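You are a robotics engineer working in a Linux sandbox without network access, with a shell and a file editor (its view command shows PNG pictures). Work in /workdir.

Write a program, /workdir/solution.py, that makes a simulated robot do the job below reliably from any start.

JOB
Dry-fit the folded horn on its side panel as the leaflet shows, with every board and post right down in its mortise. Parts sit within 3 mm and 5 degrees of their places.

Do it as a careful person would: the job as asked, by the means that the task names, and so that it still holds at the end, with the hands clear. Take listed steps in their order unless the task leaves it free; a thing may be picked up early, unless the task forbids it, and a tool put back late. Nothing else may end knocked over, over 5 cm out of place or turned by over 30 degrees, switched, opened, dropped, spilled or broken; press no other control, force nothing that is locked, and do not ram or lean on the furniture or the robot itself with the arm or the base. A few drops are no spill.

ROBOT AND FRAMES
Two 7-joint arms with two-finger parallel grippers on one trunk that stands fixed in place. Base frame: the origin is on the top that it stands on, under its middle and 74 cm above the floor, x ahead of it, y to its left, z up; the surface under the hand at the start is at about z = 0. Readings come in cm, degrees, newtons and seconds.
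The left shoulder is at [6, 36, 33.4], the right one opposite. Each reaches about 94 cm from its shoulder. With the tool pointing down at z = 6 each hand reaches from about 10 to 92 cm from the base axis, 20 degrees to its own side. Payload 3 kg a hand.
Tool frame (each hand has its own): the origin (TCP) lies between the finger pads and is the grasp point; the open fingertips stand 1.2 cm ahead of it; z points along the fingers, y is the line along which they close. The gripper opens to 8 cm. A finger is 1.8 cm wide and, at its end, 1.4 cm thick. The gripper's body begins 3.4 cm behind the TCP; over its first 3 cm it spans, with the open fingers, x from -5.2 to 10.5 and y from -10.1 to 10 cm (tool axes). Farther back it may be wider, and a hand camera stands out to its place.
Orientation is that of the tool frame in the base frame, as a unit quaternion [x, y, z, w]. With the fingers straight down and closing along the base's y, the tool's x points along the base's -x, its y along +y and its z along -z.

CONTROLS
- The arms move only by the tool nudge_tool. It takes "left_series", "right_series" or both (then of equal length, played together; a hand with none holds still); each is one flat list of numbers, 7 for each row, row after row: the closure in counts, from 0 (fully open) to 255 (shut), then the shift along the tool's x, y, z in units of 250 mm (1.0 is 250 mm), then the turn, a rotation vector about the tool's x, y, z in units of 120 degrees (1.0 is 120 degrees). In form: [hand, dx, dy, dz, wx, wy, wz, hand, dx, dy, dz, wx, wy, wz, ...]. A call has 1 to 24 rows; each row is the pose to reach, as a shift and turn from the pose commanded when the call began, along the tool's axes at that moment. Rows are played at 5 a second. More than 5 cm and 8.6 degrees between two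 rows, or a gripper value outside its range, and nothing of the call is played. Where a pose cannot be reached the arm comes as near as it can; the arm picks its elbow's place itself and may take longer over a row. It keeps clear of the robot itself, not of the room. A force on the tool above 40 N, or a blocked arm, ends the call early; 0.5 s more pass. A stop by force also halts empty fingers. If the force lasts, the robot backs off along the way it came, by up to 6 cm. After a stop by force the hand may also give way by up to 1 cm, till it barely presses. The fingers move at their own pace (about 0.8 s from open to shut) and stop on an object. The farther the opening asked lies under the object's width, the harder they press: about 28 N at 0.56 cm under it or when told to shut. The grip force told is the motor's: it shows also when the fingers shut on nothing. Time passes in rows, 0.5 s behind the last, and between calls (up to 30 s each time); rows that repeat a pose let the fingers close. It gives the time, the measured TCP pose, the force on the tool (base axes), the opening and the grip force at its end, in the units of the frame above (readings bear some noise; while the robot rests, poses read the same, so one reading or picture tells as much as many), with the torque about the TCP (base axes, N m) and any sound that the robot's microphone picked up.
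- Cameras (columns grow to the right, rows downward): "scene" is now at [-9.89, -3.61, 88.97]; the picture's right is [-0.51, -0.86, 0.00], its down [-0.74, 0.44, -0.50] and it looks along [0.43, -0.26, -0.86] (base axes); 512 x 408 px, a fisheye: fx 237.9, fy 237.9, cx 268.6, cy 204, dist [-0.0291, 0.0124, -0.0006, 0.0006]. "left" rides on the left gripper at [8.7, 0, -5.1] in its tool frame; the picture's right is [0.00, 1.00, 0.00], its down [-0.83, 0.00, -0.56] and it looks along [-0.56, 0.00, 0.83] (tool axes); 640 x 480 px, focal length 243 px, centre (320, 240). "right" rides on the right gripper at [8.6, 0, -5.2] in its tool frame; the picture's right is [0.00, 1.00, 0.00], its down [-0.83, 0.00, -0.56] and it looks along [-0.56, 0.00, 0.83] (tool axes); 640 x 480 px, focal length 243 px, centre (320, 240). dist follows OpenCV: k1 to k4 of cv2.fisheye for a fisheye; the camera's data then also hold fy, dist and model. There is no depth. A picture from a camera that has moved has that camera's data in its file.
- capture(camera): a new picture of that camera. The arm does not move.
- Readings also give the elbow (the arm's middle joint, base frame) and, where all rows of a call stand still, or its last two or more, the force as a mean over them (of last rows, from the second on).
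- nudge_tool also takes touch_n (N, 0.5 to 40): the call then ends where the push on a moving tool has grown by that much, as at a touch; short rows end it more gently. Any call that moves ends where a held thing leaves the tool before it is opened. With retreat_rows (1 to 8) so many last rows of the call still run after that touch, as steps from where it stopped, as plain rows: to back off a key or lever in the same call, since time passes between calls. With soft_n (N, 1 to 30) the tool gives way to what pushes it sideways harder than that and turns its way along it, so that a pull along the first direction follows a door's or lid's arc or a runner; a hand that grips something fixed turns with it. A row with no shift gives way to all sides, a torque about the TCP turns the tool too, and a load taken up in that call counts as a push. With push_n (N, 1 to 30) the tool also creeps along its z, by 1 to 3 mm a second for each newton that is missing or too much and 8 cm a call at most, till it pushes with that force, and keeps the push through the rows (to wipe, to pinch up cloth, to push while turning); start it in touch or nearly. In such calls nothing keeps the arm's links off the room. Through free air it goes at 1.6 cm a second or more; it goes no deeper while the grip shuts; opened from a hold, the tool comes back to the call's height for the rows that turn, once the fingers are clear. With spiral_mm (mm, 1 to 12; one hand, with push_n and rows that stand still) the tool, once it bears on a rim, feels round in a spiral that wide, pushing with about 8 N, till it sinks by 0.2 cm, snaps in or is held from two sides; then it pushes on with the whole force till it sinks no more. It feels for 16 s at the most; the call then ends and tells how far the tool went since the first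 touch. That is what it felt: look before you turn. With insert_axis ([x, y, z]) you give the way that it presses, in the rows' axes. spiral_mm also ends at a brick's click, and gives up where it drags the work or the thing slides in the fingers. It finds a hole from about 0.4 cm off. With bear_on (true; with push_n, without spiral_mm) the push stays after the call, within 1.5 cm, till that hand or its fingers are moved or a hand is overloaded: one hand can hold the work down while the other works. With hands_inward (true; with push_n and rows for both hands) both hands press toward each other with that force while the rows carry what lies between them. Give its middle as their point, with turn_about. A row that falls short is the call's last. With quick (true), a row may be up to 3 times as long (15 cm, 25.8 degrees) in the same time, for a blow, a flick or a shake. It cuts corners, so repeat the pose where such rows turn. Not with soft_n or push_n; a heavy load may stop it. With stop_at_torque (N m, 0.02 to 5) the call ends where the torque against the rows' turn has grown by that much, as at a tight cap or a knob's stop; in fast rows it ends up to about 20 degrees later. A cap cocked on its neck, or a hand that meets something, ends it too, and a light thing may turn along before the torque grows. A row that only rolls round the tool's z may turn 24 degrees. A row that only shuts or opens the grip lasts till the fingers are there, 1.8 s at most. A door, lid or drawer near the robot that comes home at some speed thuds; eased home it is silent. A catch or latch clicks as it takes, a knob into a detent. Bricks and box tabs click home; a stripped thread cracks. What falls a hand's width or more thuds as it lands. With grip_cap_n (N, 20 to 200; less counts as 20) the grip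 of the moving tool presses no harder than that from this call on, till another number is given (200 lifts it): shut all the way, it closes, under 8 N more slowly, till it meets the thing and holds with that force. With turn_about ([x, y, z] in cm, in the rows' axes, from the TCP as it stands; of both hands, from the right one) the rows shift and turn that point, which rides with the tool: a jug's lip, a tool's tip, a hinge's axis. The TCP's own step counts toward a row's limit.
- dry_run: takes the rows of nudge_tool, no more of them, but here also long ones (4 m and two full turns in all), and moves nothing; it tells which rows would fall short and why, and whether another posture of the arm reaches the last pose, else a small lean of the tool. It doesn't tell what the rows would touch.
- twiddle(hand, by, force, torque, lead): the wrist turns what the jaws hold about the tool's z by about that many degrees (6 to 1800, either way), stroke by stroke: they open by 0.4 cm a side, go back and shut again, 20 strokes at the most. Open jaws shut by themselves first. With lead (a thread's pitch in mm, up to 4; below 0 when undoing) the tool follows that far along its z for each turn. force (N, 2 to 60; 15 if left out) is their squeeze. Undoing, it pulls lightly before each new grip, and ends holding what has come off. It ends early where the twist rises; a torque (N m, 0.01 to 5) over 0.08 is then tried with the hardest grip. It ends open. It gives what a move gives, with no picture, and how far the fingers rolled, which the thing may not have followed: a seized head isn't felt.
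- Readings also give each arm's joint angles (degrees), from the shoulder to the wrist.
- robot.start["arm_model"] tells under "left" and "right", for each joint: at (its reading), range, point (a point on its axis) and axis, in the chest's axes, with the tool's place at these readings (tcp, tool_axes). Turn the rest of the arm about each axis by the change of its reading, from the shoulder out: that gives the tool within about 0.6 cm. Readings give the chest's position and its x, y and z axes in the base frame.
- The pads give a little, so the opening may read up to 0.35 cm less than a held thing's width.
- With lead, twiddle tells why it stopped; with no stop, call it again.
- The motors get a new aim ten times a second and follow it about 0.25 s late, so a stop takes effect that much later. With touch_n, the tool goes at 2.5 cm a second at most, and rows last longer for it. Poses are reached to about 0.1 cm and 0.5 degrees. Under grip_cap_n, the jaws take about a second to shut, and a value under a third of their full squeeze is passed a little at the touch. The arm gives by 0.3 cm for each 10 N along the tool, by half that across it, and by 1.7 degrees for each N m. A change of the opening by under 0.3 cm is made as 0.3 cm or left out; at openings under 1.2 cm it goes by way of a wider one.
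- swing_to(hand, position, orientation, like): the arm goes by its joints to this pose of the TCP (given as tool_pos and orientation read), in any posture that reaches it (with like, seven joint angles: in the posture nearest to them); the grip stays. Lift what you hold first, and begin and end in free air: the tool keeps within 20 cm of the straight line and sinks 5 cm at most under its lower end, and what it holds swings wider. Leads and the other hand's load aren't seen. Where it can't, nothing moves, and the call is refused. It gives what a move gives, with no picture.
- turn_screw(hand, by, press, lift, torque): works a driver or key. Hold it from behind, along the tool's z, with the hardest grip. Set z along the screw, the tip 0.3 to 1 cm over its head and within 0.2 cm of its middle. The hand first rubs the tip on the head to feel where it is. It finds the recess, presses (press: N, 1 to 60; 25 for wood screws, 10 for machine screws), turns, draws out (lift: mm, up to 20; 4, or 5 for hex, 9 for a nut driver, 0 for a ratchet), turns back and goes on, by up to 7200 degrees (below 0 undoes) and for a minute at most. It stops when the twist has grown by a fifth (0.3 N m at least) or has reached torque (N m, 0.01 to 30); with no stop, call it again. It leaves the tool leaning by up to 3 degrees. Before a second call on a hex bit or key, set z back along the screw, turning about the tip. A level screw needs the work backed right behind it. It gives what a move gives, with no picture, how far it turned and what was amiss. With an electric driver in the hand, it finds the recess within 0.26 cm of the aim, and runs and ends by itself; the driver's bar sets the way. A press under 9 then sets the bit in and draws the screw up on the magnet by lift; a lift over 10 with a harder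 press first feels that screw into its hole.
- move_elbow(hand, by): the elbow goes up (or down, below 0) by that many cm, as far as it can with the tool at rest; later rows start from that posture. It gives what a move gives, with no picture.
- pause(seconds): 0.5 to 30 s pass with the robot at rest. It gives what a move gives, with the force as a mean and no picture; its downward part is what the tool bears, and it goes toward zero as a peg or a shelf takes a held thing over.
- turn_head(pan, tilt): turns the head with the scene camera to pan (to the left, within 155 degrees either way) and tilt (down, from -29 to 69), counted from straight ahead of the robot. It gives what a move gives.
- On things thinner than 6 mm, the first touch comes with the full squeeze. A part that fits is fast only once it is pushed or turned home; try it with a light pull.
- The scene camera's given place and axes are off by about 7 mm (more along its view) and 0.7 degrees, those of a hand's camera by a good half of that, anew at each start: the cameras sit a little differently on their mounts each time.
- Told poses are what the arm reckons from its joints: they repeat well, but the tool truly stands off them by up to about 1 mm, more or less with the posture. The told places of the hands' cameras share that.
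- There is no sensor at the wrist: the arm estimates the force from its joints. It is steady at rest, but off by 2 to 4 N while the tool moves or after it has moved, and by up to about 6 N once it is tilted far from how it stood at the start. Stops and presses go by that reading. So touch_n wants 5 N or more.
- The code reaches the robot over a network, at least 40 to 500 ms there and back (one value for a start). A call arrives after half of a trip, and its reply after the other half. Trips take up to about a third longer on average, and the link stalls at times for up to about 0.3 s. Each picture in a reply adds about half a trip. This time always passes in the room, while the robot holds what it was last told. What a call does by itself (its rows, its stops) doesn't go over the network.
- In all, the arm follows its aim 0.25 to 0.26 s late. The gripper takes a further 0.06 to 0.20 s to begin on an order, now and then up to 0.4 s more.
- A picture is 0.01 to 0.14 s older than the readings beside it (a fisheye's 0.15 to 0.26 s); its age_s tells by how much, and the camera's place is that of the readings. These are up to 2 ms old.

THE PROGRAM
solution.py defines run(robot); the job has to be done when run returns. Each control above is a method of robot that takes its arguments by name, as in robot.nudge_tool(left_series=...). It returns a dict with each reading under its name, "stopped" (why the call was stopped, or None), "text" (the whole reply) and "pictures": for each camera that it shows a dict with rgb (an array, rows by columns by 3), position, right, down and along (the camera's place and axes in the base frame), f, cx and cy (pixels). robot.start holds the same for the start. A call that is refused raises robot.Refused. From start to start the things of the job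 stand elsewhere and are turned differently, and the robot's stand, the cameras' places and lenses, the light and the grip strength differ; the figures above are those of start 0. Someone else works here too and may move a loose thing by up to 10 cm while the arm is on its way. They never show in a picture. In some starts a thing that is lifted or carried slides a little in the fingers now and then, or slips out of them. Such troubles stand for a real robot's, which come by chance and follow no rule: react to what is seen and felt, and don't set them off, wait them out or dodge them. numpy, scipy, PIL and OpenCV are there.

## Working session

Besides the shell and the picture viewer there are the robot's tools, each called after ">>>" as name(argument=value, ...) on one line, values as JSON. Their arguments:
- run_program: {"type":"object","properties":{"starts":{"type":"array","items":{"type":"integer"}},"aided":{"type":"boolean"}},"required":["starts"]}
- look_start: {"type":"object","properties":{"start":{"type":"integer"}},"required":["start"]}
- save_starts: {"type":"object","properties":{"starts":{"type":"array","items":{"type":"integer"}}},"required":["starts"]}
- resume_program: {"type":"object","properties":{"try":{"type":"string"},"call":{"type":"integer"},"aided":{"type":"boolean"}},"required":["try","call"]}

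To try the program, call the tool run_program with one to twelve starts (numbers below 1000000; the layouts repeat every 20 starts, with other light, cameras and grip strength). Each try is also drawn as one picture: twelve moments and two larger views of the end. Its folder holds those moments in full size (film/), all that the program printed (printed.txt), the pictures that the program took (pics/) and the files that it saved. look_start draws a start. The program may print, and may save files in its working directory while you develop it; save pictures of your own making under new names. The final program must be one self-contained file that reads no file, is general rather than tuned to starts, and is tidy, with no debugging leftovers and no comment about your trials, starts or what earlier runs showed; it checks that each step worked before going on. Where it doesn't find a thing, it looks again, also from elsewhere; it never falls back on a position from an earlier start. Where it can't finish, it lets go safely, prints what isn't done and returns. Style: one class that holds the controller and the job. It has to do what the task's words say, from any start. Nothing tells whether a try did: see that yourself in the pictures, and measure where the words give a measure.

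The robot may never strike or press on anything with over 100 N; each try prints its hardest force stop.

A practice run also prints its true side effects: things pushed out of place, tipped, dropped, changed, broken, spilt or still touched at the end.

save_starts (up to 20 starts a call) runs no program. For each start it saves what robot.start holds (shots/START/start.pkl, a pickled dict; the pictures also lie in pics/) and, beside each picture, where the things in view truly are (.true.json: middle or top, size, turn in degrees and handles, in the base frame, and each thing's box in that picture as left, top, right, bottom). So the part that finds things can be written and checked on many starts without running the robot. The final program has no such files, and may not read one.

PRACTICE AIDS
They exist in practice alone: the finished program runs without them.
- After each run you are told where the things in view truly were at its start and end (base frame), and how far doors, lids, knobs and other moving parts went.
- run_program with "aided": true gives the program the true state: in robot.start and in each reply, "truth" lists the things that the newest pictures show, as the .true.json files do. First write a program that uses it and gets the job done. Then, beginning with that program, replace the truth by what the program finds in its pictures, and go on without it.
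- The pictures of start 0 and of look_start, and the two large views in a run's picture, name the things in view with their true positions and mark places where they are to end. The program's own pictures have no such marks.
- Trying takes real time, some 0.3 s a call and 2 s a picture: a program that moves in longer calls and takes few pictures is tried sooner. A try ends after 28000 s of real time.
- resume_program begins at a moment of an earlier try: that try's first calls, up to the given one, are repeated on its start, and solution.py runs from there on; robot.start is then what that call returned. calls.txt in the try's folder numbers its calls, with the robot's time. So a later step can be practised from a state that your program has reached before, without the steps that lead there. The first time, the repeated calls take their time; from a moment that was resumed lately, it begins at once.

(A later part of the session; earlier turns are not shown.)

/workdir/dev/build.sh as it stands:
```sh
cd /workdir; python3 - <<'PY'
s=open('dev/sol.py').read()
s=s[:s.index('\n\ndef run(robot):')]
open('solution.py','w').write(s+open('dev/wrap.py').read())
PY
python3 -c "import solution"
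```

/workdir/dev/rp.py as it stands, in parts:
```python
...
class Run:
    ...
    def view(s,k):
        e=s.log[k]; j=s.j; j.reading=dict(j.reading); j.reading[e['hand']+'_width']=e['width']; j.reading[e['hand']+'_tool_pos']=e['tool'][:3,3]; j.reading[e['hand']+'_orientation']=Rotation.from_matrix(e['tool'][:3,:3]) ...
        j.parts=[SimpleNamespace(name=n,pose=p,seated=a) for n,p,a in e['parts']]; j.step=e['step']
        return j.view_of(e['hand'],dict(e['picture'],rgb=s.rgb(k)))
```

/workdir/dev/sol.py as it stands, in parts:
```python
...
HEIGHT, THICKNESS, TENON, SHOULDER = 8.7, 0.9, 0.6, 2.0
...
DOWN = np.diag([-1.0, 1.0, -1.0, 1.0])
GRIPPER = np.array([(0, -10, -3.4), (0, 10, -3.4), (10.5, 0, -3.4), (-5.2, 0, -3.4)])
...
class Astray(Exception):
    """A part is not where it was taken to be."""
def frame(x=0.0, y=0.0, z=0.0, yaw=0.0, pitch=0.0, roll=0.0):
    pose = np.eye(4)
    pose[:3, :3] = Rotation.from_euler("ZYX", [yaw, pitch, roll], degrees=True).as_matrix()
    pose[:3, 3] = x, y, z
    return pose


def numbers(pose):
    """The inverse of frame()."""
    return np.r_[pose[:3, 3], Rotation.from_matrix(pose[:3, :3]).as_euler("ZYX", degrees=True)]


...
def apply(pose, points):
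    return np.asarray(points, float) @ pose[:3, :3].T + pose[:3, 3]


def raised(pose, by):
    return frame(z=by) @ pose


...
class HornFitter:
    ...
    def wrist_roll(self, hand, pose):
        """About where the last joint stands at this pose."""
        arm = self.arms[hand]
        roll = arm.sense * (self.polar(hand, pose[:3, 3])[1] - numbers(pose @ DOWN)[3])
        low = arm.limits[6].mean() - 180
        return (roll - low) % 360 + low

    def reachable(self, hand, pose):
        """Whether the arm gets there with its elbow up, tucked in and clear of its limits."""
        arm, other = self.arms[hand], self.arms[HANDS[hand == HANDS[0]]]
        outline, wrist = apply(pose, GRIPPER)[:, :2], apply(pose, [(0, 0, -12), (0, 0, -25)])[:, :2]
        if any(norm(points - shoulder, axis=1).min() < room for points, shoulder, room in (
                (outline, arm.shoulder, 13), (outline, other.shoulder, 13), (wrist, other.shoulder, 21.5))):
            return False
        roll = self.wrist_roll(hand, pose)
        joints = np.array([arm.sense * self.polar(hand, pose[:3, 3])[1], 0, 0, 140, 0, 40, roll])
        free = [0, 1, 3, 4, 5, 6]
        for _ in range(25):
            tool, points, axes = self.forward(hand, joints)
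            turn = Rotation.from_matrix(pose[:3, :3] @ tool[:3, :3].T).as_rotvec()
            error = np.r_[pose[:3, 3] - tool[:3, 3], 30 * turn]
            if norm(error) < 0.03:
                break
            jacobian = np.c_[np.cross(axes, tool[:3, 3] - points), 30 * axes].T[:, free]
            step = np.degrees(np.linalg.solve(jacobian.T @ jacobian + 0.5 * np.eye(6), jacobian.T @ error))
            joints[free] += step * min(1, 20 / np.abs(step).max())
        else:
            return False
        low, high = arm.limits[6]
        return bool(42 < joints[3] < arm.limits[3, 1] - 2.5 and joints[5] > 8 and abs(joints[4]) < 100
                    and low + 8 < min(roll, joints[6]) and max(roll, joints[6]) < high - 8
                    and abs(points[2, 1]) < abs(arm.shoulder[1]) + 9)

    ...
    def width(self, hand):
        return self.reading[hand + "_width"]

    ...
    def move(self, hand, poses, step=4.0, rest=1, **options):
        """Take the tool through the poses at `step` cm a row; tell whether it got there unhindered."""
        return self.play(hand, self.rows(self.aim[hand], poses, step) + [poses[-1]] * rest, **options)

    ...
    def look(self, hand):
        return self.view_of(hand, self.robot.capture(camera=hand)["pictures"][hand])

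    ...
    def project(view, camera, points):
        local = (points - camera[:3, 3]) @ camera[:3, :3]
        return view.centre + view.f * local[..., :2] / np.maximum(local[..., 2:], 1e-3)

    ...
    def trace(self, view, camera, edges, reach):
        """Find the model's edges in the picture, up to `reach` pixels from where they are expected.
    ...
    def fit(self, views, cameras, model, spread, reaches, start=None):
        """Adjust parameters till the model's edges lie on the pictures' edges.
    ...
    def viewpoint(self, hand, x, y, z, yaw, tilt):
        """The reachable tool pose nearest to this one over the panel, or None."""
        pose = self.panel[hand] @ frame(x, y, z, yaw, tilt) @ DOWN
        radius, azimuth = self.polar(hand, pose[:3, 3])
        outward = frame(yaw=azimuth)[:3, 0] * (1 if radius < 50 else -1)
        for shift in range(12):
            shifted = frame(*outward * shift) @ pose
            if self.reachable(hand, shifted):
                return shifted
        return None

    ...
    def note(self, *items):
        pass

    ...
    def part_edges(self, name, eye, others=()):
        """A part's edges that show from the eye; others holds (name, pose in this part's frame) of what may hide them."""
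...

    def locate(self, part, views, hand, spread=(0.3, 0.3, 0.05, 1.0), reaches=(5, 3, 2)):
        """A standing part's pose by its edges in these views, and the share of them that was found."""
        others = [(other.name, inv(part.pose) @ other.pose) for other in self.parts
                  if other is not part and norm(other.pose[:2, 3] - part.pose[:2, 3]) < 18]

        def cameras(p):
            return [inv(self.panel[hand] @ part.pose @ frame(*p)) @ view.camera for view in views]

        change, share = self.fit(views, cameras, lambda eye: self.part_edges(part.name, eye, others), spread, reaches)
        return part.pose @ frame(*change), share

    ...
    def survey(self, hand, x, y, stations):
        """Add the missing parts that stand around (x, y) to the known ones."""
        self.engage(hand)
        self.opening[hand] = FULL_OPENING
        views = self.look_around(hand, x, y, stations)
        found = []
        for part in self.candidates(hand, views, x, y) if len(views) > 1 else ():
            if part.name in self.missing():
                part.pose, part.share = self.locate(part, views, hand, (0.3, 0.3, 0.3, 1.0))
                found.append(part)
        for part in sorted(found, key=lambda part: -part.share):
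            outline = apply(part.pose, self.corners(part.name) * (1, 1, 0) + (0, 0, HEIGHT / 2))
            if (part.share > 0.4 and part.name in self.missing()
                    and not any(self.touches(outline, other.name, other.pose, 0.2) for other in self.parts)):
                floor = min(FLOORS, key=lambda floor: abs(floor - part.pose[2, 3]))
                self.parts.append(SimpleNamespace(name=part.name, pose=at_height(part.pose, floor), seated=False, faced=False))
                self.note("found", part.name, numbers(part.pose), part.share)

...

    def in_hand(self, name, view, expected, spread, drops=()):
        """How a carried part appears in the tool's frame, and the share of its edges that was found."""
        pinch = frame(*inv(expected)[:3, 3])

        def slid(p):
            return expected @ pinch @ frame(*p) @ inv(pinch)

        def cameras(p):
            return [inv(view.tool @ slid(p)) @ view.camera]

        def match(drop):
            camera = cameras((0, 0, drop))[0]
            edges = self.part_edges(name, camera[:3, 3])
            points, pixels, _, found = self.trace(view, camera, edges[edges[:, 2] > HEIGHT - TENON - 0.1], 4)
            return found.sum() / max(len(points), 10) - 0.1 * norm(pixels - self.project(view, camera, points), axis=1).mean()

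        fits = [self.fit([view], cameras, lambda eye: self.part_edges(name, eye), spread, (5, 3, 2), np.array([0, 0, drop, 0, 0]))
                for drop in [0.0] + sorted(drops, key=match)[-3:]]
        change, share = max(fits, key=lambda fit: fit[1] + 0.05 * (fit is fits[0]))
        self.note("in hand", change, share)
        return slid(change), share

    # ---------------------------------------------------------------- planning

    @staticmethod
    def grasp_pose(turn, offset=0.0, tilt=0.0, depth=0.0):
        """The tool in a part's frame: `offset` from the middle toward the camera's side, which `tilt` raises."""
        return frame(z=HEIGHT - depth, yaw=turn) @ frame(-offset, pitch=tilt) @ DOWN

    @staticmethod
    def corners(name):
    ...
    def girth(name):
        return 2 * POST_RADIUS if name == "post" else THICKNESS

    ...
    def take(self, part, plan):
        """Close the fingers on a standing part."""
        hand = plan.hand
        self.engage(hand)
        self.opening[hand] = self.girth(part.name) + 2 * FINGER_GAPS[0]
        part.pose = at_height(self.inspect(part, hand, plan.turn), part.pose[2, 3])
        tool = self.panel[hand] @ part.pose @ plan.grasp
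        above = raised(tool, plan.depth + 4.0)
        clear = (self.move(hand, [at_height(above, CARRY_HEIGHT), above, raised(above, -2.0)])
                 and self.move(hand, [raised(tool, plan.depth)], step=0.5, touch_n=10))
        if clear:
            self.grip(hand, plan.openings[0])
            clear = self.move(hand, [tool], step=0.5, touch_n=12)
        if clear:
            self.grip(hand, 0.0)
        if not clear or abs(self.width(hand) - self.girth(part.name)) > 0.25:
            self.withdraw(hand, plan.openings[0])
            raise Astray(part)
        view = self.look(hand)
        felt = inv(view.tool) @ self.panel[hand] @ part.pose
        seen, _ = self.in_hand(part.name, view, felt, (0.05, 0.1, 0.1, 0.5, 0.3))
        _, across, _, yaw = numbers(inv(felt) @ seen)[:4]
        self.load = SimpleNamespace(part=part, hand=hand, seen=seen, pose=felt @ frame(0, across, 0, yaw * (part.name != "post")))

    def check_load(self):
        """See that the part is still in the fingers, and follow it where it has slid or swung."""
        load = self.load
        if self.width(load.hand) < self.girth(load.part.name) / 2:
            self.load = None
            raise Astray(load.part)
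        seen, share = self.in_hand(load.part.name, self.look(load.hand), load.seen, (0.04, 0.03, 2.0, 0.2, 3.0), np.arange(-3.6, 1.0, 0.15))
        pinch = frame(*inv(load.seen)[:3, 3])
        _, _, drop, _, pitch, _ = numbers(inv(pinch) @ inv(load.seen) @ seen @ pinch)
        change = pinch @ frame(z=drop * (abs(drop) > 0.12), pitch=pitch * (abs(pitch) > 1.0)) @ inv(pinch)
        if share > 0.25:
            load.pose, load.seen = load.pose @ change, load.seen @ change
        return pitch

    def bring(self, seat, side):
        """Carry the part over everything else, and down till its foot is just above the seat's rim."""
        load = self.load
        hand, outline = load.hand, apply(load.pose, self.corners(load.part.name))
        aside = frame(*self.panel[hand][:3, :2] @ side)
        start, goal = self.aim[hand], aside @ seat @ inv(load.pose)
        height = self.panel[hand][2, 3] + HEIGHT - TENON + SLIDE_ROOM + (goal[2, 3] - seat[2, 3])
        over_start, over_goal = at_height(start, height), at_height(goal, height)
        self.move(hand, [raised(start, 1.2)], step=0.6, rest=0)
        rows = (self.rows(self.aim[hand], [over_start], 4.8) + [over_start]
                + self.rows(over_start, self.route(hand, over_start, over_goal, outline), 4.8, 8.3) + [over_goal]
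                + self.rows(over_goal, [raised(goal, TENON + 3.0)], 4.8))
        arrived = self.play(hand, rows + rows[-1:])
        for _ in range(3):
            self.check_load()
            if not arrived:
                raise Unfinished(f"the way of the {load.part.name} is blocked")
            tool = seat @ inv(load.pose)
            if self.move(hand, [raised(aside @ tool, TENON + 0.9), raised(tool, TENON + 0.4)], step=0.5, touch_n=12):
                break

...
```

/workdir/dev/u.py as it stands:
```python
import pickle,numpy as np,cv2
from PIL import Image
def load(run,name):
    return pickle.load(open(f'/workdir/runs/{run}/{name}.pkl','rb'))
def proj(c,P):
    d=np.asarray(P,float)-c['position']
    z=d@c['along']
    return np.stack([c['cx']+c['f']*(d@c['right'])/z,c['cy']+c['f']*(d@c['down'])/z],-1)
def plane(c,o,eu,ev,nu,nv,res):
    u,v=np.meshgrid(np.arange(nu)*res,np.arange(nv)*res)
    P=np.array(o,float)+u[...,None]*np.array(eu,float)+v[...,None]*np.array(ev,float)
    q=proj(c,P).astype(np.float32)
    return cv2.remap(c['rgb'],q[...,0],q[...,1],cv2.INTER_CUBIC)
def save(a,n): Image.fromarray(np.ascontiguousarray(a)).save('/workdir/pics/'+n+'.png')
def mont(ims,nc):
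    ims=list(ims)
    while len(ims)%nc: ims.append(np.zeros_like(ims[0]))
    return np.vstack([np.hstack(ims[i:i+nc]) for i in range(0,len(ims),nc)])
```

View /workdir/pics/a.png

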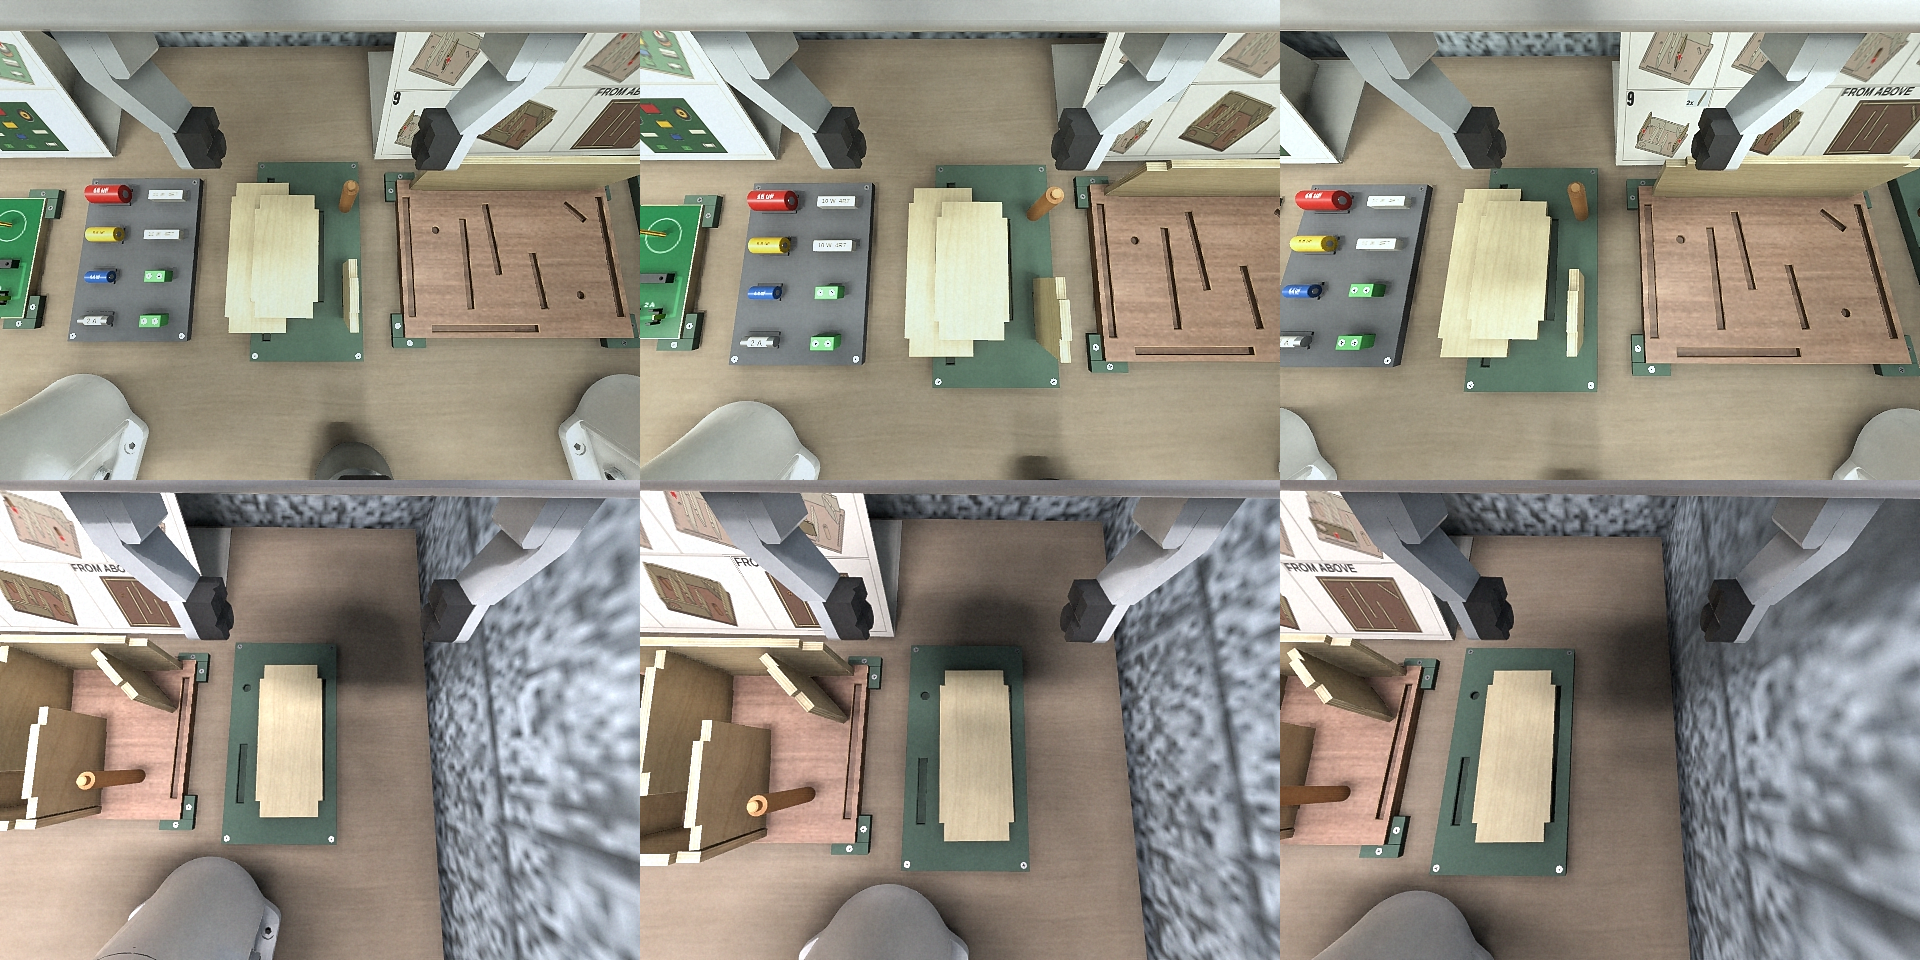

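```bash
cd /workdir/dev; cp sol.py sol_v3.py; python3 - <<'E'
s=open('sol.py').read()
def rep(a,b,n=1):
    global s
    assert s.count(a)==n,(s.count(a),a)
    s=s.replace(a,b)
a=s.index('    def in_hand(self'); b=s.index('    # ---------------------------------------------------------------- planning')
s=s[:a]+'''    def in_hand(self, part, hand, view, expected, spread, drops=()):
        """How a carried part has shifted and swung from where it is expected in the tool's frame, and the share of its edges found."""
        pinch = self.pinch(expected)
        others = self.neighbours(part, inv(self.panel[hand]) @ view.tool @ expected)

        def cameras(p):
            return [inv(view.tool @ expected @ pinch @ frame(*p) @ inv(pinch)) @ view.camera]

        def match(drop):
            camera = cameras((0, 0, drop))[0]
            edges = self.part_edges(part.name, camera[:3, 3])
            points, pixels, _, found = self.trace(view, camera, edges[edges[:, 2] > HEIGHT - TENON - 0.1], 4)
            misses = norm(pixels - self.project(view, camera, points), axis=1)
            return (found * np.exp(-misses / 3)).sum() / max(len(points), 25)

        fits = [self.fit([view], cameras, lambda eye: self.part_edges(part.name, eye, others), spread, (5, 3, 2), np.array([0, 0, drop, 0, 0]))
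                for drop in [0.0] + sorted(drops, key=match)[-3:]]
        change, share = max(fits, key=lambda fit: fit[1] + 0.08 * (abs(fit[0][2]) < 0.3) - (fit[0][2] > 0.3))
        self.note("in hand", change, share)
        return change, share

    @staticmethod
    def pinch(pose):
        """The frame in which a part at this pose in the tool slides (along z) and swings (about y)."""
        return frame(*numbers(inv(pose) @ DOWN)[:4])

'''+s[b:]
rep('''    def locate(self, part, views, hand, spread=(0.3, 0.3, 0.05, 1.0), reaches=(5, 3, 2)):
        """A standing part's pose by its edges in these views, and the share of them that was found."""
        others = [(other.name, inv(part.pose) @ other.pose) for other in self.parts
                  if other is not part and norm(other.pose[:2, 3] - part.pose[:2, 3]) < 18]
''','''    def neighbours(self, part, pose):
        """The names of the other parts near this pose, with their poses in its frame."""
        return [(other.name, inv(pose) @ other.pose) for other in self.parts
                if other is not part and norm(other.pose[:2, 3] - pose[:2, 3]) < 25]

    def locate(self, part, views, hand, spread=(0.3, 0.3, 0.05, 1.0), reaches=(5, 3, 2)):
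        """A part's pose by its edges in these views, and the share of them that was found."""
        others = self.neighbours(part, part.pose)
''')
rep('''        seen, _ = self.in_hand(part.name, view, felt, (0.05, 0.1, 0.1, 0.5, 0.3))
''','''        change, _ = self.in_hand(part, hand, view, felt, (0.05, 0.1, 0.1, 0.5, 0.3))
        seen = felt @ self.pinch(felt) @ frame(*change) @ inv(self.pinch(felt))
''')
rep('''        seen, share = self.in_hand(load.part.name, self.look(load.hand), load.seen, (0.04, 0.03, 2.0, 0.2, 3.0), np.arange(-3.6, 1.0, 0.15))
        pinch = frame(*inv(load.seen)[:3, 3])
        _, _, drop, _, pitch, _ = numbers(inv(pinch) @ inv(load.seen) @ seen @ pinch)
        change = pinch @ frame(z=drop * (abs(drop) > 0.12), pitch=pitch * (abs(pitch) > 1.0)) @ inv(pinch)
        if share > 0.25:
            load.pose, load.seen = load.pose @ change, load.seen @ change
        return pitch
''','''        (_, _, drop, _, pitch), share = self.in_hand(load.part, load.hand, self.look(load.hand), load.seen,
                                                     (0.04, 0.03, 2.0, 0.2, 3.0), np.arange(-3.6, -0.2, 0.15))
        pinch = self.pinch(load.seen)
        change = pinch @ frame(z=drop * (0.15 < abs(drop) and drop < 0.3), pitch=pitch * (abs(pitch) > 1.0)) @ inv(pinch)
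        if share > 0.25:
            load.pose, load.seen = load.pose @ change, load.seen @ change
        return pitch * pinch[0, 0]
''')
open('sol.py','w').write(s)
E
cat > t_hand.py <<'E'
from rp import *
import sys
TRUE = {"spine board": "spine", "deflector board": "deflector", "baffle board": "baffle", "beech brace post": "post"}
for run in sys.argv[1:]:
    r=Run(run); r.verbose=False; out=[]
    for k,e in enumerate(r.log):
        if k==0: continue
        if e['by']=='take': first=None
        if e['by']!='check_load' or not e.get('load'): continue
        name,pose,seen=e['load']
        if first is None: first=(pose,seen)
        pose,seen=first
        v=r.view(k); hand=e['hand']
        want=e['tool']@pose@frame(z=HEIGHT/2)
        near=[t for t in e['truth'] if TRUE.get(t['name'],t['name'])==name]
        t=min(near,key=lambda t:norm(t['centre']-want[:3,3])) if near else None
        tz=apply(inv(want),t['centre'])[2] if t else np.nan
        cands=[p for p in r.j.parts if p.name==name and not p.seated]
        part=cands[0]; r.j.parts=[p for p in r.j.parts if p not in cands] if False else [p for p in r.j.parts if all(p is not c for c in cands)]
        ch,sh=r.j.in_hand(part,hand,v,seen,(0.04, 0.03, 2.0, 0.2, 3.0), np.arange(-3.6, -0.2, 0.15))
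        out.append((ch[2]-tz,sh))
        if abs(ch[2]-tz)>0.3 or abs(tz)>0.4 or sh<0.45 or abs(ch[2])>0.15 or abs(ch[4])>1: print(run,k,name,ch,round(sh,2),'truth',round(tz,2),t and t['tilt'])
    out=np.array(out); print(run,len(out),'mean',np.nanmean(out,0),'sd',np.nanstd(out,0))
E
python3 t_hand.py 011_start24 011_start27 011_start15 010_start3 & python3 t_hand.py 011_start23 011_start31 010_start4 > /tmp/o2; wait; cat /tmp/o2
```

```text
011_start24 70 post [ 0.03   0.    -0.003  0.004  2.677] 0.78 truth 0.07 2
011_start24 71 post [0.042 0.016 0.085 0.011 4.79 ] 0.48 truth 0.21 6
011_start24 72 post [0.057 0.006 0.086 0.003 2.332] 0.58 truth 0.21 2
011_start24 73 post [0.017 0.011 0.055 0.012 3.728] 0.43 truth 0.25 4
011_start24 74 post [ 0.042  0.01  -0.027  0.007  2.049] 0.45 truth 0.23 3
011_start24 75 post [ 0.04   0.006 -0.039  0.006  3.119] 0.5 truth 0.24 3
011_start24 76 post [ 0.02  -0.002  0.071  0.013  3.262] 0.56 truth 0.18 6
011_start24 78 post [ 0.039 -0.002  0.085  0.006  2.578] 0.6 truth 0.21 5
011_start24 79 post [-0.102 -0.002 -0.107  0.066  6.868] 0.62 truth 0.28 9
011_start24 30 mean [-0.102  0.719] sd [0.087 0.154]
011_start27 61 post [ 0.091 -0.033 -0.013 -0.003 -0.628] 0.4 truth 0.4 5
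011_start27 62 post [ 0.08  -0.05  -0.07  -0.015  3.212] 0.35 truth 0.52 5
011_start27 63 post [ 0.122 -0.036 -0.162 -0.006  2.641] 0.41 truth 0.56 7
011_start27 64 post [ 0.094 -0.04  -0.101  0.002  4.15 ] 0.46 truth 0.54 9
011_start27 65 post [ 0.073 -0.029 -0.123 -0.008  9.372] 0.45 truth 0.64 11
011_start27 66 post [ 0.006 -0.027  0.019 -0.     1.652] 0.24 truth 0.76 13
011_start27 67 post [ 0.061 -0.05  -0.122  0.065  7.229] 0.37 truth 0.78 14
011_start27 68 post [-0.158 -0.046 -2.595  0.029  2.644] 0.23 truth 0.78 14
011_start27 69 post [-0.054  0.011 -0.008 -0.003  0.484] 0.21 truth 0.85 17
011_start27 70 post [-0.034  0.017  0.039  0.    -0.093] 0.14 truth 0.94 23
011_start27 71 post [ 0.048 -0.001 -0.031 -0.002  2.365] 0.2 truth 1.03 30
011_start27 34 mean [-0.375  0.614] sd [0.616 0.229]
011_start15 20 spine [-0.     0.     0.079 -0.478  0.837] 0.74 truth -0.26 0
011_start15 21 spine [ 0.    -0.002  0.094 -0.495  0.718] 0.85 truth -0.24 0
011_start15 22 spine [ 0.    -0.     0.181 -0.307 -0.013] 0.66 truth -0.12 0
011_start15 3 mean [0.325 0.747] sd [0.017 0.077]
010_start3 0 mean nan sd nan
011_start23 58 post [ 0.019  0.001 -0.    -0.011  1.381] 0.77 truth 0.13 1
011_start23 30 mean [-0.003  0.83 ] sd [0.061 0.066]
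011_start31 32 medium divider [ 0.008  0.011 -0.095  0.236  0.801] 0.66 truth 0.24 0
011_start31 51 post [ 0.068  0.003 -0.02  -0.006  1.084] 0.63 truth 0.14 0
011_start31 52 post [ 0.057 -0.017  0.035 -0.01   1.856] 0.59 truth 0.2 1
011_start31 58 post [ 0.05  -0.013  0.031  0.011 -2.978] 0.51 truth 0.32 1
011_start31 30 mean [-0.183  0.686] sd [0.081 0.064]
010_start4 0 mean nan sd nan/workdir/dev/t_hand.py:23: RuntimeWarning: Mean of empty slice
  out=np.array(out); print(run,len(out),'mean',np.nanmean(out,0),'sd',np.nanstd(out,0))
numpy/lib/_nanfunctions_impl.py:2015: RuntimeWarning: Degrees of freedom <= 0 for slice.
  var = nanvar(a, axis=axis, dtype=dtype, out=out, ddof=ddof,
/workdir/dev/t_hand.py:23: RuntimeWarning: Mean of empty slice
  out=np.array(out); print(run,len(out),'mean',np.nanmean(out,0),'sd',np.nanstd(out,0))
numpy/lib/_nanfunctions_impl.py:2015: RuntimeWarning: Degrees of freedom <= 0 for slice.
  var = nanvar(a, axis=axis, dtype=dtype, out=out, ddof=ddof,
```

```bash
cd /workdir/dev; python3 - <<'E'
s=open('sol.py').read()
def rep(a,b,n=1):
    global s
    assert s.count(a)==n,(s.count(a),a)
    s=s.replace(a,b)
rep('''        pinch = self.pinch(expected)
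        others = self.neighbours(part, inv(self.panel[hand]) @ view.tool @ expected)

        def cameras(p):
            return [inv(view.tool @ expected @ pinch @ frame(*p) @ inv(pinch)) @ view.camera]
''','''        others = self.neighbours(part, inv(self.panel[hand]) @ view.tool @ expected)

        def cameras(p):
            return [inv(view.tool @ self.slid(expected, *p)) @ view.camera]
''')
rep('''    def pinch(pose):
        """The frame in which a part at this pose in the tool slides (along z) and swings (about y)."""
        return frame(*numbers(inv(pose) @ DOWN)[:4])
''','''    def slid(pose, *change):
        """A part's pose in the tool after a change about the fingers: y is their closing line and z the part's height."""
        pinch = frame(*numbers(inv(pose) @ DOWN)[:4])
        return pose @ pinch @ frame(*change) @ inv(pinch)
''')
rep('''        seen = felt @ self.pinch(felt) @ frame(*change) @ inv(self.pinch(felt))
        _, across, _, yaw = numbers(inv(felt) @ seen)[:4]
        self.load = SimpleNamespace(part=part, hand=hand, seen=seen, pose=felt @ frame(0, across, 0, yaw * (part.name != "post")))
''','''        self.load = SimpleNamespace(part=part, hand=hand, seen=self.slid(felt, *change),
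                                    pose=self.slid(felt, *change * (0, 1, 0, part.name != "post", 0)))
''')
rep('''        pinch = self.pinch(load.seen)
        change = pinch @ frame(z=drop * (0.15 < abs(drop) and drop < 0.3), pitch=pitch * (abs(pitch) > 1.0)) @ inv(pinch)
        if share > 0.25:
            load.pose, load.seen = load.pose @ change, load.seen @ change
        return pitch * pinch[0, 0]
''','''        if share > 0.25:
            change = 0, 0, drop * (drop < -0.15), 0, pitch * (abs(pitch) > 0.9)
            load.pose, load.seen = self.slid(load.pose, *change), self.slid(load.seen, *change)
        return pitch * np.sign(load.pose[1, 1])
''')
open('sol.py','w').write(s)
E
cat > t_hand2.py <<'E'
from rp import *
import sys
TRUE = {"spine board": "spine", "deflector board": "deflector", "baffle board": "baffle", "beech brace post": "post"}
for run in sys.argv[1:]:
    r=Run(run); r.verbose=False; out=[]
    for k,e in enumerate(r.log):
        if k==0: continue
        if e['by'] not in('take','check_load'): continue
        hand=e['hand']; v=r.view(k)
        if e['by']=='take':
            part=min(r.j.parts,key=lambda p:norm((r.j.panel[hand]@p.pose)[:2,3]-e['tool'][:2,3])+3*abs((inv(e['tool'])@r.j.panel[hand]@p.pose)[1,3]))
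            felt=inv(v.tool)@r.j.panel[hand]@part.pose
            ch,sh=r.j.in_hand(part,hand,v,felt,(0.05, 0.1, 0.1, 0.5, 0.3)); seen=r.j.slid(felt,*ch); name=part.name; idx=[i for i,p in enumerate(r.j.parts) if p is part][0]
            continue
        want=e['tool']@felt@frame(z=HEIGHT/2)
        near=[t for t in e['truth'] if TRUE.get(t['name'],t['name'])==name]
        t=min(near,key=lambda t:norm(t['centre']-want[:3,3])) if near else None
        tz=apply(inv(want),t['centre'])[2] if t else np.nan
        ch,sh=r.j.in_hand(r.j.parts[idx],hand,v,seen,(0.04, 0.03, 2.0, 0.2, 3.0), np.arange(-3.6, -0.2, 0.15))
        out.append((ch[2]-tz,sh))
        if abs(ch[2]-tz)>0.3 or abs(tz)>0.4 or sh<0.45 or abs(ch[2])>0.15 or abs(ch[4])>0.9: print(run,k,name,ch,round(sh,2),'truth',round(tz,2),t and t['tilt'])
    out=np.array(out); print(run,len(out),'mean',np.nanmean(out,0),'sd',np.nanstd(out,0))
E
python3 t_hand2.py 010_start3 010_start4 010_start7 & python3 t_hand2.py 008_start4 008_start7 010_start11 > /tmp/o2; wait; cat /tmp/o2
```

```text
010_start3 0 mean nan sd nan
010_start4 0 mean nan sd nan
010_start7 0 mean nan sd nan
008_start4 0 mean nan sd nan
008_start7 0 mean nan sd nan
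010_start11 0 mean nan sd nan/workdir/dev/t_hand2.py:22: RuntimeWarning: Mean of empty slice
  out=np.array(out); print(run,len(out),'mean',np.nanmean(out,0),'sd',np.nanstd(out,0))
numpy/lib/_nanfunctions_impl.py:2015: RuntimeWarning: Degrees of freedom <= 0 for slice.
  var = nanvar(a, axis=axis, dtype=dtype, out=out, ddof=ddof,
/workdir/dev/t_hand2.py:22: RuntimeWarning: Mean of empty slice
  out=np.array(out); print(run,len(out),'mean',np.nanmean(out,0),'sd',np.nanstd(out,0))
numpy/lib/_nanfunctions_impl.py:2015: RuntimeWarning: Degrees of freedom <= 0 for slice.
  var = nanvar(a, axis=axis, dtype=dtype, out=out, ddof=ddof,
```

```bash
cd /workdir/dev; python3 - <<'E'
from rp import *
for run in ('010_start3','008_start4'):
    r=Run(run); print([e['by'] for e in r.log[1:]][10:40]); print(r.log[20].keys())
E
```

```text
['calibrate', 'calibrate', 'calibrate', 'calibrate', 'survey', 'survey', 'survey', 'inspect', 'hold', 'hold', 'hold', 'hold', 'inspect', 'inspect', 'hold', 'hold', 'hold', 'hold', 'inspect', 'inspect', 'hold', 'hold', 'hold', 'hold', 'inspect', 'inspect', 'hold', 'hold', 'hold', 'hold']
dict_keys(['hand', 'picture', 'width', 'truth', 'mount', 'panel', 'step', 'by', 'parts', 'aim', 'tool'])
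['calibrate', 'calibrate', 'calibrate', 'calibrate', 'survey', 'survey', 'survey', 'inspect', 'hold', 'hold', 'hold', 'hold', 'hold', 'hold', 'hold', 'hold', 'hold', 'inspect', 'inspect', 'hold', 'hold', 'hold', 'hold', 'inspect', 'inspect', 'hold', 'hold', 'hold', 'hold', 'inspect']
dict_keys(['hand', 'picture', 'width', 'truth', 'mount', 'panel', 'step', 'by', 'parts', 'aim', 'tool'])
```

```bash
cd /workdir/dev; sed -i "s/        if e\['by'\] not in('take','check_load'): continue/        if e['by']=='hold': e['by']='take' if r.log[k-1]['by']=='inspect' else 'check_load'\n        if e['by'] not in('take','check_load'): continue/" t_hand2.py
python3 t_hand2.py 010_start3 010_start4 010_start7 & python3 t_hand2.py 008_start4 008_start7 010_start11 > /tmp/o2; wait; cat /tmp/o2
```

```text
010_start3 51 post [ 0.056 -0.017 -2.715  0.008  0.878] 0.34 truth -2.6 2
010_start3 52 post [-0.016 -0.036 -2.694  0.034  1.979] 0.37 truth -2.59 2
010_start3 53 post [ 0.057 -0.005 -2.653 -0.038 -2.803] 0.45 truth -2.56 4
010_start3 74 end board [ -0.     -0.001   0.275   0.032 -11.522] 0.7 truth 0.4 12
010_start3 75 end board [ -0.      0.      0.258   0.041 -11.38 ] 0.68 truth 0.47 12
010_start3 76 end board [ 0.     0.007  0.25  -0.371 -3.414] 0.4 truth 0.46 12
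010_start3 77 end board [ -0.      0.008   0.295   0.097 -10.886] 0.65 truth 0.44 12
010_start3 78 end board [ -0.001   0.016   0.29    0.197 -10.383] 0.59 truth 0.45 12
010_start3 79 end board [-0.     0.002  0.17  -0.319 -2.509] 0.46 truth 0.42 12
010_start3 80 end board [ 0.     0.007  0.236 -0.368 -3.236] 0.43 truth 0.48 12
010_start3 81 end board [ 0.     0.007  0.253 -0.325 -3.08 ] 0.38 truth 0.44 11
010_start3 82 end board [-0.     0.004  0.212 -0.339 -2.841] 0.38 truth 0.45 11
010_start3 83 end board [-0.     0.005  0.203 -0.335 -2.666] 0.41 truth 0.49 11
010_start3 42 mean [-0.1    0.696] sd [0.08  0.166]
010_start4 57 post [ 0.082 -0.055 -0.024 -0.015  0.946] 0.56 truth -0.03 0
010_start4 58 post [ 0.052 -0.057  0.021 -0.01   1.177] 0.55 truth 0.09 1
010_start4 33 mean [-0.039  0.743] sd [0.07  0.114]
010_start7 26 long divider [ 0.033  0.013 -0.149  0.22   0.799] 0.58 truth 0.15 0
010_start7 21 mean [-0.04   0.736] sd [0.13  0.107]
008_start4 20 spine [-0.021 -0.008 -1.53   0.009 -0.31 ] 0.82 truth -1.52 0
008_start4 21 spine [-0.015 -0.016 -1.521  0.07  -0.554] 0.87 truth -1.49 1
008_start4 22 spine [-0.008 -0.02  -1.185  0.14  -0.657] 0.86 truth -1.13 1
008_start4 23 spine [-0.001 -0.024 -1.123  0.181 -0.509] 0.82 truth -1.06 2
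008_start4 24 spine [-0.004 -0.019 -1.095  0.027 -0.39 ] 0.87 truth -1.03 2
008_start4 25 spine [-0.001 -0.021 -1.063  0.312 -0.537] 0.89 truth -1.0 1
008_start4 26 spine [ 0.001 -0.026 -1.058 -0.094 -0.418] 0.89 truth -1.01 2
008_start4 27 spine [-0.003 -0.03  -1.045 -0.054 -0.341] 0.86 truth -0.98 2
008_start4 31 long divider [ 0.018 -0.03  -0.248  0.088  0.122] 0.72 truth 0.05 0
008_start4 32 long divider [ 0.018 -0.031 -0.254  0.119  0.106] 0.63 truth 0.04 0
008_start4 55 post [ 0.021  0.008 -0.014  0.023  1.002] 0.57 truth 0.09 1
008_start4 57 post [-0.    -0.007 -0.26  -0.032 -0.862] 0.57 truth 0.11 1
008_start4 61 post [-0.01  -0.001  0.072  0.003 -0.106] 0.43 truth 0.15 1
008_start4 63 post [ 0.037 -0.05   0.    -0.015  0.751] 0.43 truth 0.12 1
008_start4 69 baffle [-0.003 -0.013 -0.144  0.007  0.919] 0.89 truth 0.11 0
008_start4 81 end board [-0.109  0.016 -0.009 -0.539  2.59 ] 0.74 truth 0.09 0
008_start4 82 end board [-0.183  0.012 -0.008 -0.559  2.449] 0.72 truth 0.16 0
008_start4 38 mean [-0.086  0.741] sd [0.087 0.132]
008_start7 21 spine [-0.004 -0.005 -1.123 -0.142 -1.331] 0.74 truth -1.22 0
008_start7 22 spine [-0.014 -0.003 -1.126 -0.181 -1.071] 0.75 truth -1.3 0
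008_start7 23 spine [-0.006  0.001 -1.095 -0.218 -1.299] 0.69 truth -1.2 1
008_start7 24 spine [-0.012 -0.001 -1.101 -0.088 -0.867] 0.76 truth -1.26 0
008_start7 25 spine [ 0.     0.002 -1.034 -0.227 -1.519] 0.7 truth -1.21 1
008_start7 26 spine [-0.009 -0.007 -1.057 -0.056 -0.721] 0.79 truth -1.21 0
008_start7 27 spine [-0.007 -0.004 -1.055 -0.058 -0.627] 0.74 truth -1.21 0
008_start7 32 long divider [ 0.05   0.016 -0.157  0.313  0.684] 0.62 truth 0.07 0
008_start7 43 short divider [ 0.077 -0.002 -0.889 -0.026 -0.534] 0.79 truth -0.91 0
008_start7 44 short divider [ 0.034 -0.003 -0.791 -0.095 -0.307] 0.74 truth -0.85 0
008_start7 45 short divider [ 0.032  0.004 -0.787 -0.017 -0.267] 0.83 truth -0.91 0
008_start7 46 short divider [ 0.037  0.008 -0.803 -0.058 -0.453] 0.83 truth -0.9 0
008_start7 47 short divider [ 0.026 -0.005 -0.776  0.071 -0.225] 0.86 truth -0.88 0
008_start7 48 short divider [ 0.028 -0.004 -0.776 -0.088 -0.337] 0.78 truth -0.82 0
008_start7 49 short divider [ 0.008  0.006 -0.713  0.03   0.328] 0.83 truth -0.88 0
008_start7 50 short divider [ 0.023  0.    -0.731 -0.026  0.282] 0.87 truth -0.86 0
008_start7 67 post [-0.006 -0.024 -0.225  0.032 -1.452] 0.51 truth 0.15 1
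008_start7 74 baffle [-0.004  0.005 -0.142 -0.008  0.986] 0.84 truth 0.04 0
008_start7 75 baffle [-0.003  0.005 -0.142 -0.012  0.985] 0.85 truth 0.05 0
008_start7 81 baffle [ 0.015  0.002  0.123 -0.061 -0.984] 0.71 truth 0.02 1
008_start7 82 baffle [ 0.011 -0.003  0.128 -0.107 -0.962] 0.64 truth 0.03 0
008_start7 83 baffle [ 0.026  0.003  0.106 -0.04  -1.049] 0.64 truth -0.06 1
008_start7 85 baffle [ 0.015  0.     0.119 -0.051 -1.036] 0.68 truth -0.02 1
008_start7 96 end board [-0.153  0.004 -1.359  0.09   0.306] 0.82 truth -1.37 0
008_start7 97 end board [-0.044  0.011 -1.397  0.087  0.452] 0.85 truth -1.33 0
008_start7 98 end board [-0.049  0.017 -1.287  0.289  0.144] 0.78 truth -1.37 3
008_start7 99 end board [-0.153  0.012 -0.551 -0.085 -0.162] 0.76 truth -0.61 1
008_start7 100 end board [-0.14   0.007 -0.484 -0.014  0.466] 0.85 truth -0.59 0
008_start7 101 end board [-0.104  0.006 -0.426  0.021 -2.058] 0.81 truth -0.5 2
008_start7 102 end board [-0.122  0.005 -0.456 -0.022  0.104] 0.83 truth -0.46 0
008_start7 103 end board [-0.11   0.006 -0.393  0.004 -0.225] 0.8 truth -0.54 0
008_start7 53 mean [0.017 0.731] sd [0.126 0.106]
010_start11 9 mean [0.058 0.862] sd [0.051 0.039]
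```

```bash
cd /workdir/dev; python3 - <<'E'
s=open('sol.py').read()
def rep(a,b,n=1):
    global s
    assert s.count(a)==n,(s.count(a),a)
    s=s.replace(a,b)
a=s.index('    def in_hand(self'); b=s.index('    @staticmethod\n    def slid(')
s=s[:a]+'''    def in_hand(self, part, hand, view, expected, spread, last=(0, 0), drops=()):
        """How a carried part has shifted and swung from where it is expected in the tool's frame, and the share of its edges found.

        last is the drop and the swing seen before, and drops are others to try.
        """
        others = self.neighbours(part, inv(self.panel[hand]) @ view.tool @ expected)

        def cameras(p):
            return [inv(view.tool @ self.slid(expected, *p)) @ view.camera]

        def match(drop):
            camera = cameras((0, 0, drop, 0, last[1]))[0]
            edges = self.part_edges(part.name, camera[:3, 3])
            points, pixels, _, found = self.trace(view, camera, edges[edges[:, 2] > HEIGHT - TENON - 0.1], 4)
            misses = norm(pixels - self.project(view, camera, points), axis=1)
            return (found * np.exp(-misses / 3)).sum() / max(len(points), 25)

        fits = [self.fit([view], cameras, lambda eye: self.part_edges(part.name, eye, others), spread, (5, 3, 2),
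                         np.array([0, 0, drop, 0, last[1]])) for drop in [last[0]] + sorted(drops, key=match)[-3:]]
        change, share = max(fits, key=lambda fit: fit[1] + 0.08 * (abs(fit[0][2] - last[0]) < 0.3) - (fit[0][2] > 0.4))
        self.note("in hand", change, share)
        return change, share

'''+s[b:]
a=s.index('        self.load = SimpleNamespace(part=part, hand=hand, seen'); b=s.index('    def bring(')
s=s[:a]+'''        felt, seen = self.slid(felt, *change * (0, 1, 0, part.name != "post", 0)), self.slid(felt, *change)
        self.load = SimpleNamespace(part=part, hand=hand, felt=felt, seen=seen, pose=felt, drop=0.0, swing=0.0)

    def check_load(self):
        """See that the part is still in the fingers, and follow it where it has slid or swung."""
        load = self.load
        if self.width(load.hand) < self.girth(load.part.name) / 2:
            self.load = None
            raise Astray(load.part)
        (_, _, drop, _, swing), share = self.in_hand(
            load.part, load.hand, self.look(load.hand), load.seen, (0.04, 0.03, 2.0, 0.2, 3.0),
            (load.drop, load.swing), np.arange(-3.6, 0.1, 0.15))
        if share > 0.25:
            load.drop, load.swing = drop * (min(drop, load.drop) < -0.3), swing * (abs(swing) > 0.9)
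            load.pose = self.slid(load.felt, 0, 0, load.drop, 0, load.swing)
        return swing * np.sign(load.pose[1, 1])

'''+s[b:]
rep('''        self.move(hand, [raised(start, 1.2)], step=0.6, rest=0)
        rows = (self.rows(self.aim[hand], [over_start], 4.8) + [over_start]
''','''        if not self.move(hand, [raised(start, 4.5)], step=0.6, rest=0):
            self.check_load()
        rows = (self.rows(self.aim[hand], [over_start], 4.8) + [over_start]
''')
rep('part.share > 0.4 and','part.share > 0.55 and')
rep('''        roll = self.wrist_roll(hand, pose)
        joints = np''','''        if hand in self.panel and self.intrusion(apply(inv(self.panel[hand]) @ pose, GRIPPER)) > 0:
            return False
        roll = self.wrist_roll(hand, pose)
        joints = np''')
rep('''    def reachable(self''','''    @staticmethod
    def intrusion(points):
        """How far these points (panel frame) reach into the leaflet behind the panel or the wall beside the kit."""
        x, y, z = np.transpose(points)
        return max(np.minimum(x - 15.2 - 0.58 * z, 24 - np.abs(y + 3)).max(), (-45.0 - y).max())

    def reachable(self''')
rep('''        for shift in range(12):
            shifted = frame(*outward * shift) @ pose
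''','''        for shift, back in itertools.product(range(12), (0, 3, 6)):
            shifted = frame(*outward * shift - self.panel[hand][:3, 0] * back) @ pose
''')
open('sol.py','w').write(s)
w=open('wrap.py').read()
open('wrap.py','w').write(w)
E
python3 t_plan.py 12 2>&1 | tail -30
```

```text
(29, -22) spi:R0,0 lon:L0,0 med:R0,0s-0.5t15d1.9 sho:R0,0s-2.5t25d1.5 def:L180,0 pos:R90,0t10 pos:L330,0t25d2.3 baf:R180,180t10d1.9+L180,0s-0.5 end:R0,0s-3 end:L0,0s-0.5 3
(29, -17) spi:R0,0 lon:L0,0 med:R0,0s-4t10d2.3 sho:L180,0s3.5 def:L0,180s-1 pos:R60,30t10 pos:L330,0t15d2.3 baf:R180,180s-2.5t10d2.3+L180,0s-2.5 end:R0,0s-1t10d1.9 end:L0,0s-1 3
(29, -7) spi:R0,0 lon:R0,0 med:L0,0s-0.5 sho:L180,0s3 def:R0,0 pos:R60,0 pos:L300,0 baf:L180,0s-1 end:R0,0 end:L180,0s-0.5 3
(34, -27) spi:R0,0 lon:R0,0s-0.5 med:R0,0 sho:R0,0s-0.5t15d2.3 def:R0,0 pos:R60,0 pos:L300,0 baf:R180,180+L180,0 end:L0,0 end:R0,0t10d1.9 4
(34, -22) spi:R0,0 lon:R0,0 med:R0,0s-1.5 sho:R0,0s-1.5t15d2.3 def:R0,0 pos:R60,0 pos:L300,0 baf:R180,180+L180,0 end:R0,0 end:L0,0 4
(34, -17) spi:R0,0 lon:R0,0 med:R0,0s-0.5t10d2.3 sho:L0,0s-0.5 def:L0,0 pos:R60,0 pos:L300,0 baf:R180,180s-2+L180,0 end:R0,0s-0.5 end:L0,0 4
(34, -12) spi:R0,0 lon:R0,0 med:L0,0 sho:L0,0s-0.5 def:L0,0 pos:R60,0 pos:L300,0 baf:R180,180s-3.5+L180,0s-0.5 end:R0,0s-3 end:L0,0 4
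(39, -27) spi:R0,0 lon:R0,0 med:R0,0 sho:R0,0s-1 def:R0,0 pos:R60,0 pos:L300,0 baf:R180,180+L180,0 end:L0,0 end:R0,0 4
(39, -22) spi:R0,0 lon:R0,0 med:R0,0 sho:R0,0s-3 def:R0,0 pos:R60,0 pos:L300,0 baf:R180,180+L180,0 end:L0,0 end:R0,0 3
(39, -17) spi:R0,0 lon:R0,0 med:R0,0 sho:R0,0t10d2.3 def:R0,0 pos:R60,0 pos:L300,0 baf:R180,180+L180,0 end:L0,0 end:R0,0 4
(39, -12) spi:R0,0 lon:R0,0 med:R0,0 sho:L0,0 def:L0,0 pos:L300,0 pos:R30,0 baf:R0,0 end:R0,0 end:R0,0 3
(39, -7) spi:R0,0 lon:R0,0 med:R0,0 sho:L0,0 def:L0,0 pos:L300,0 pos:R30,0 baf:R0,0 end:R0,0 end:R0,0 3
```

```bash
cd /workdir; sh dev/build.sh
```

```text
(no output)
```

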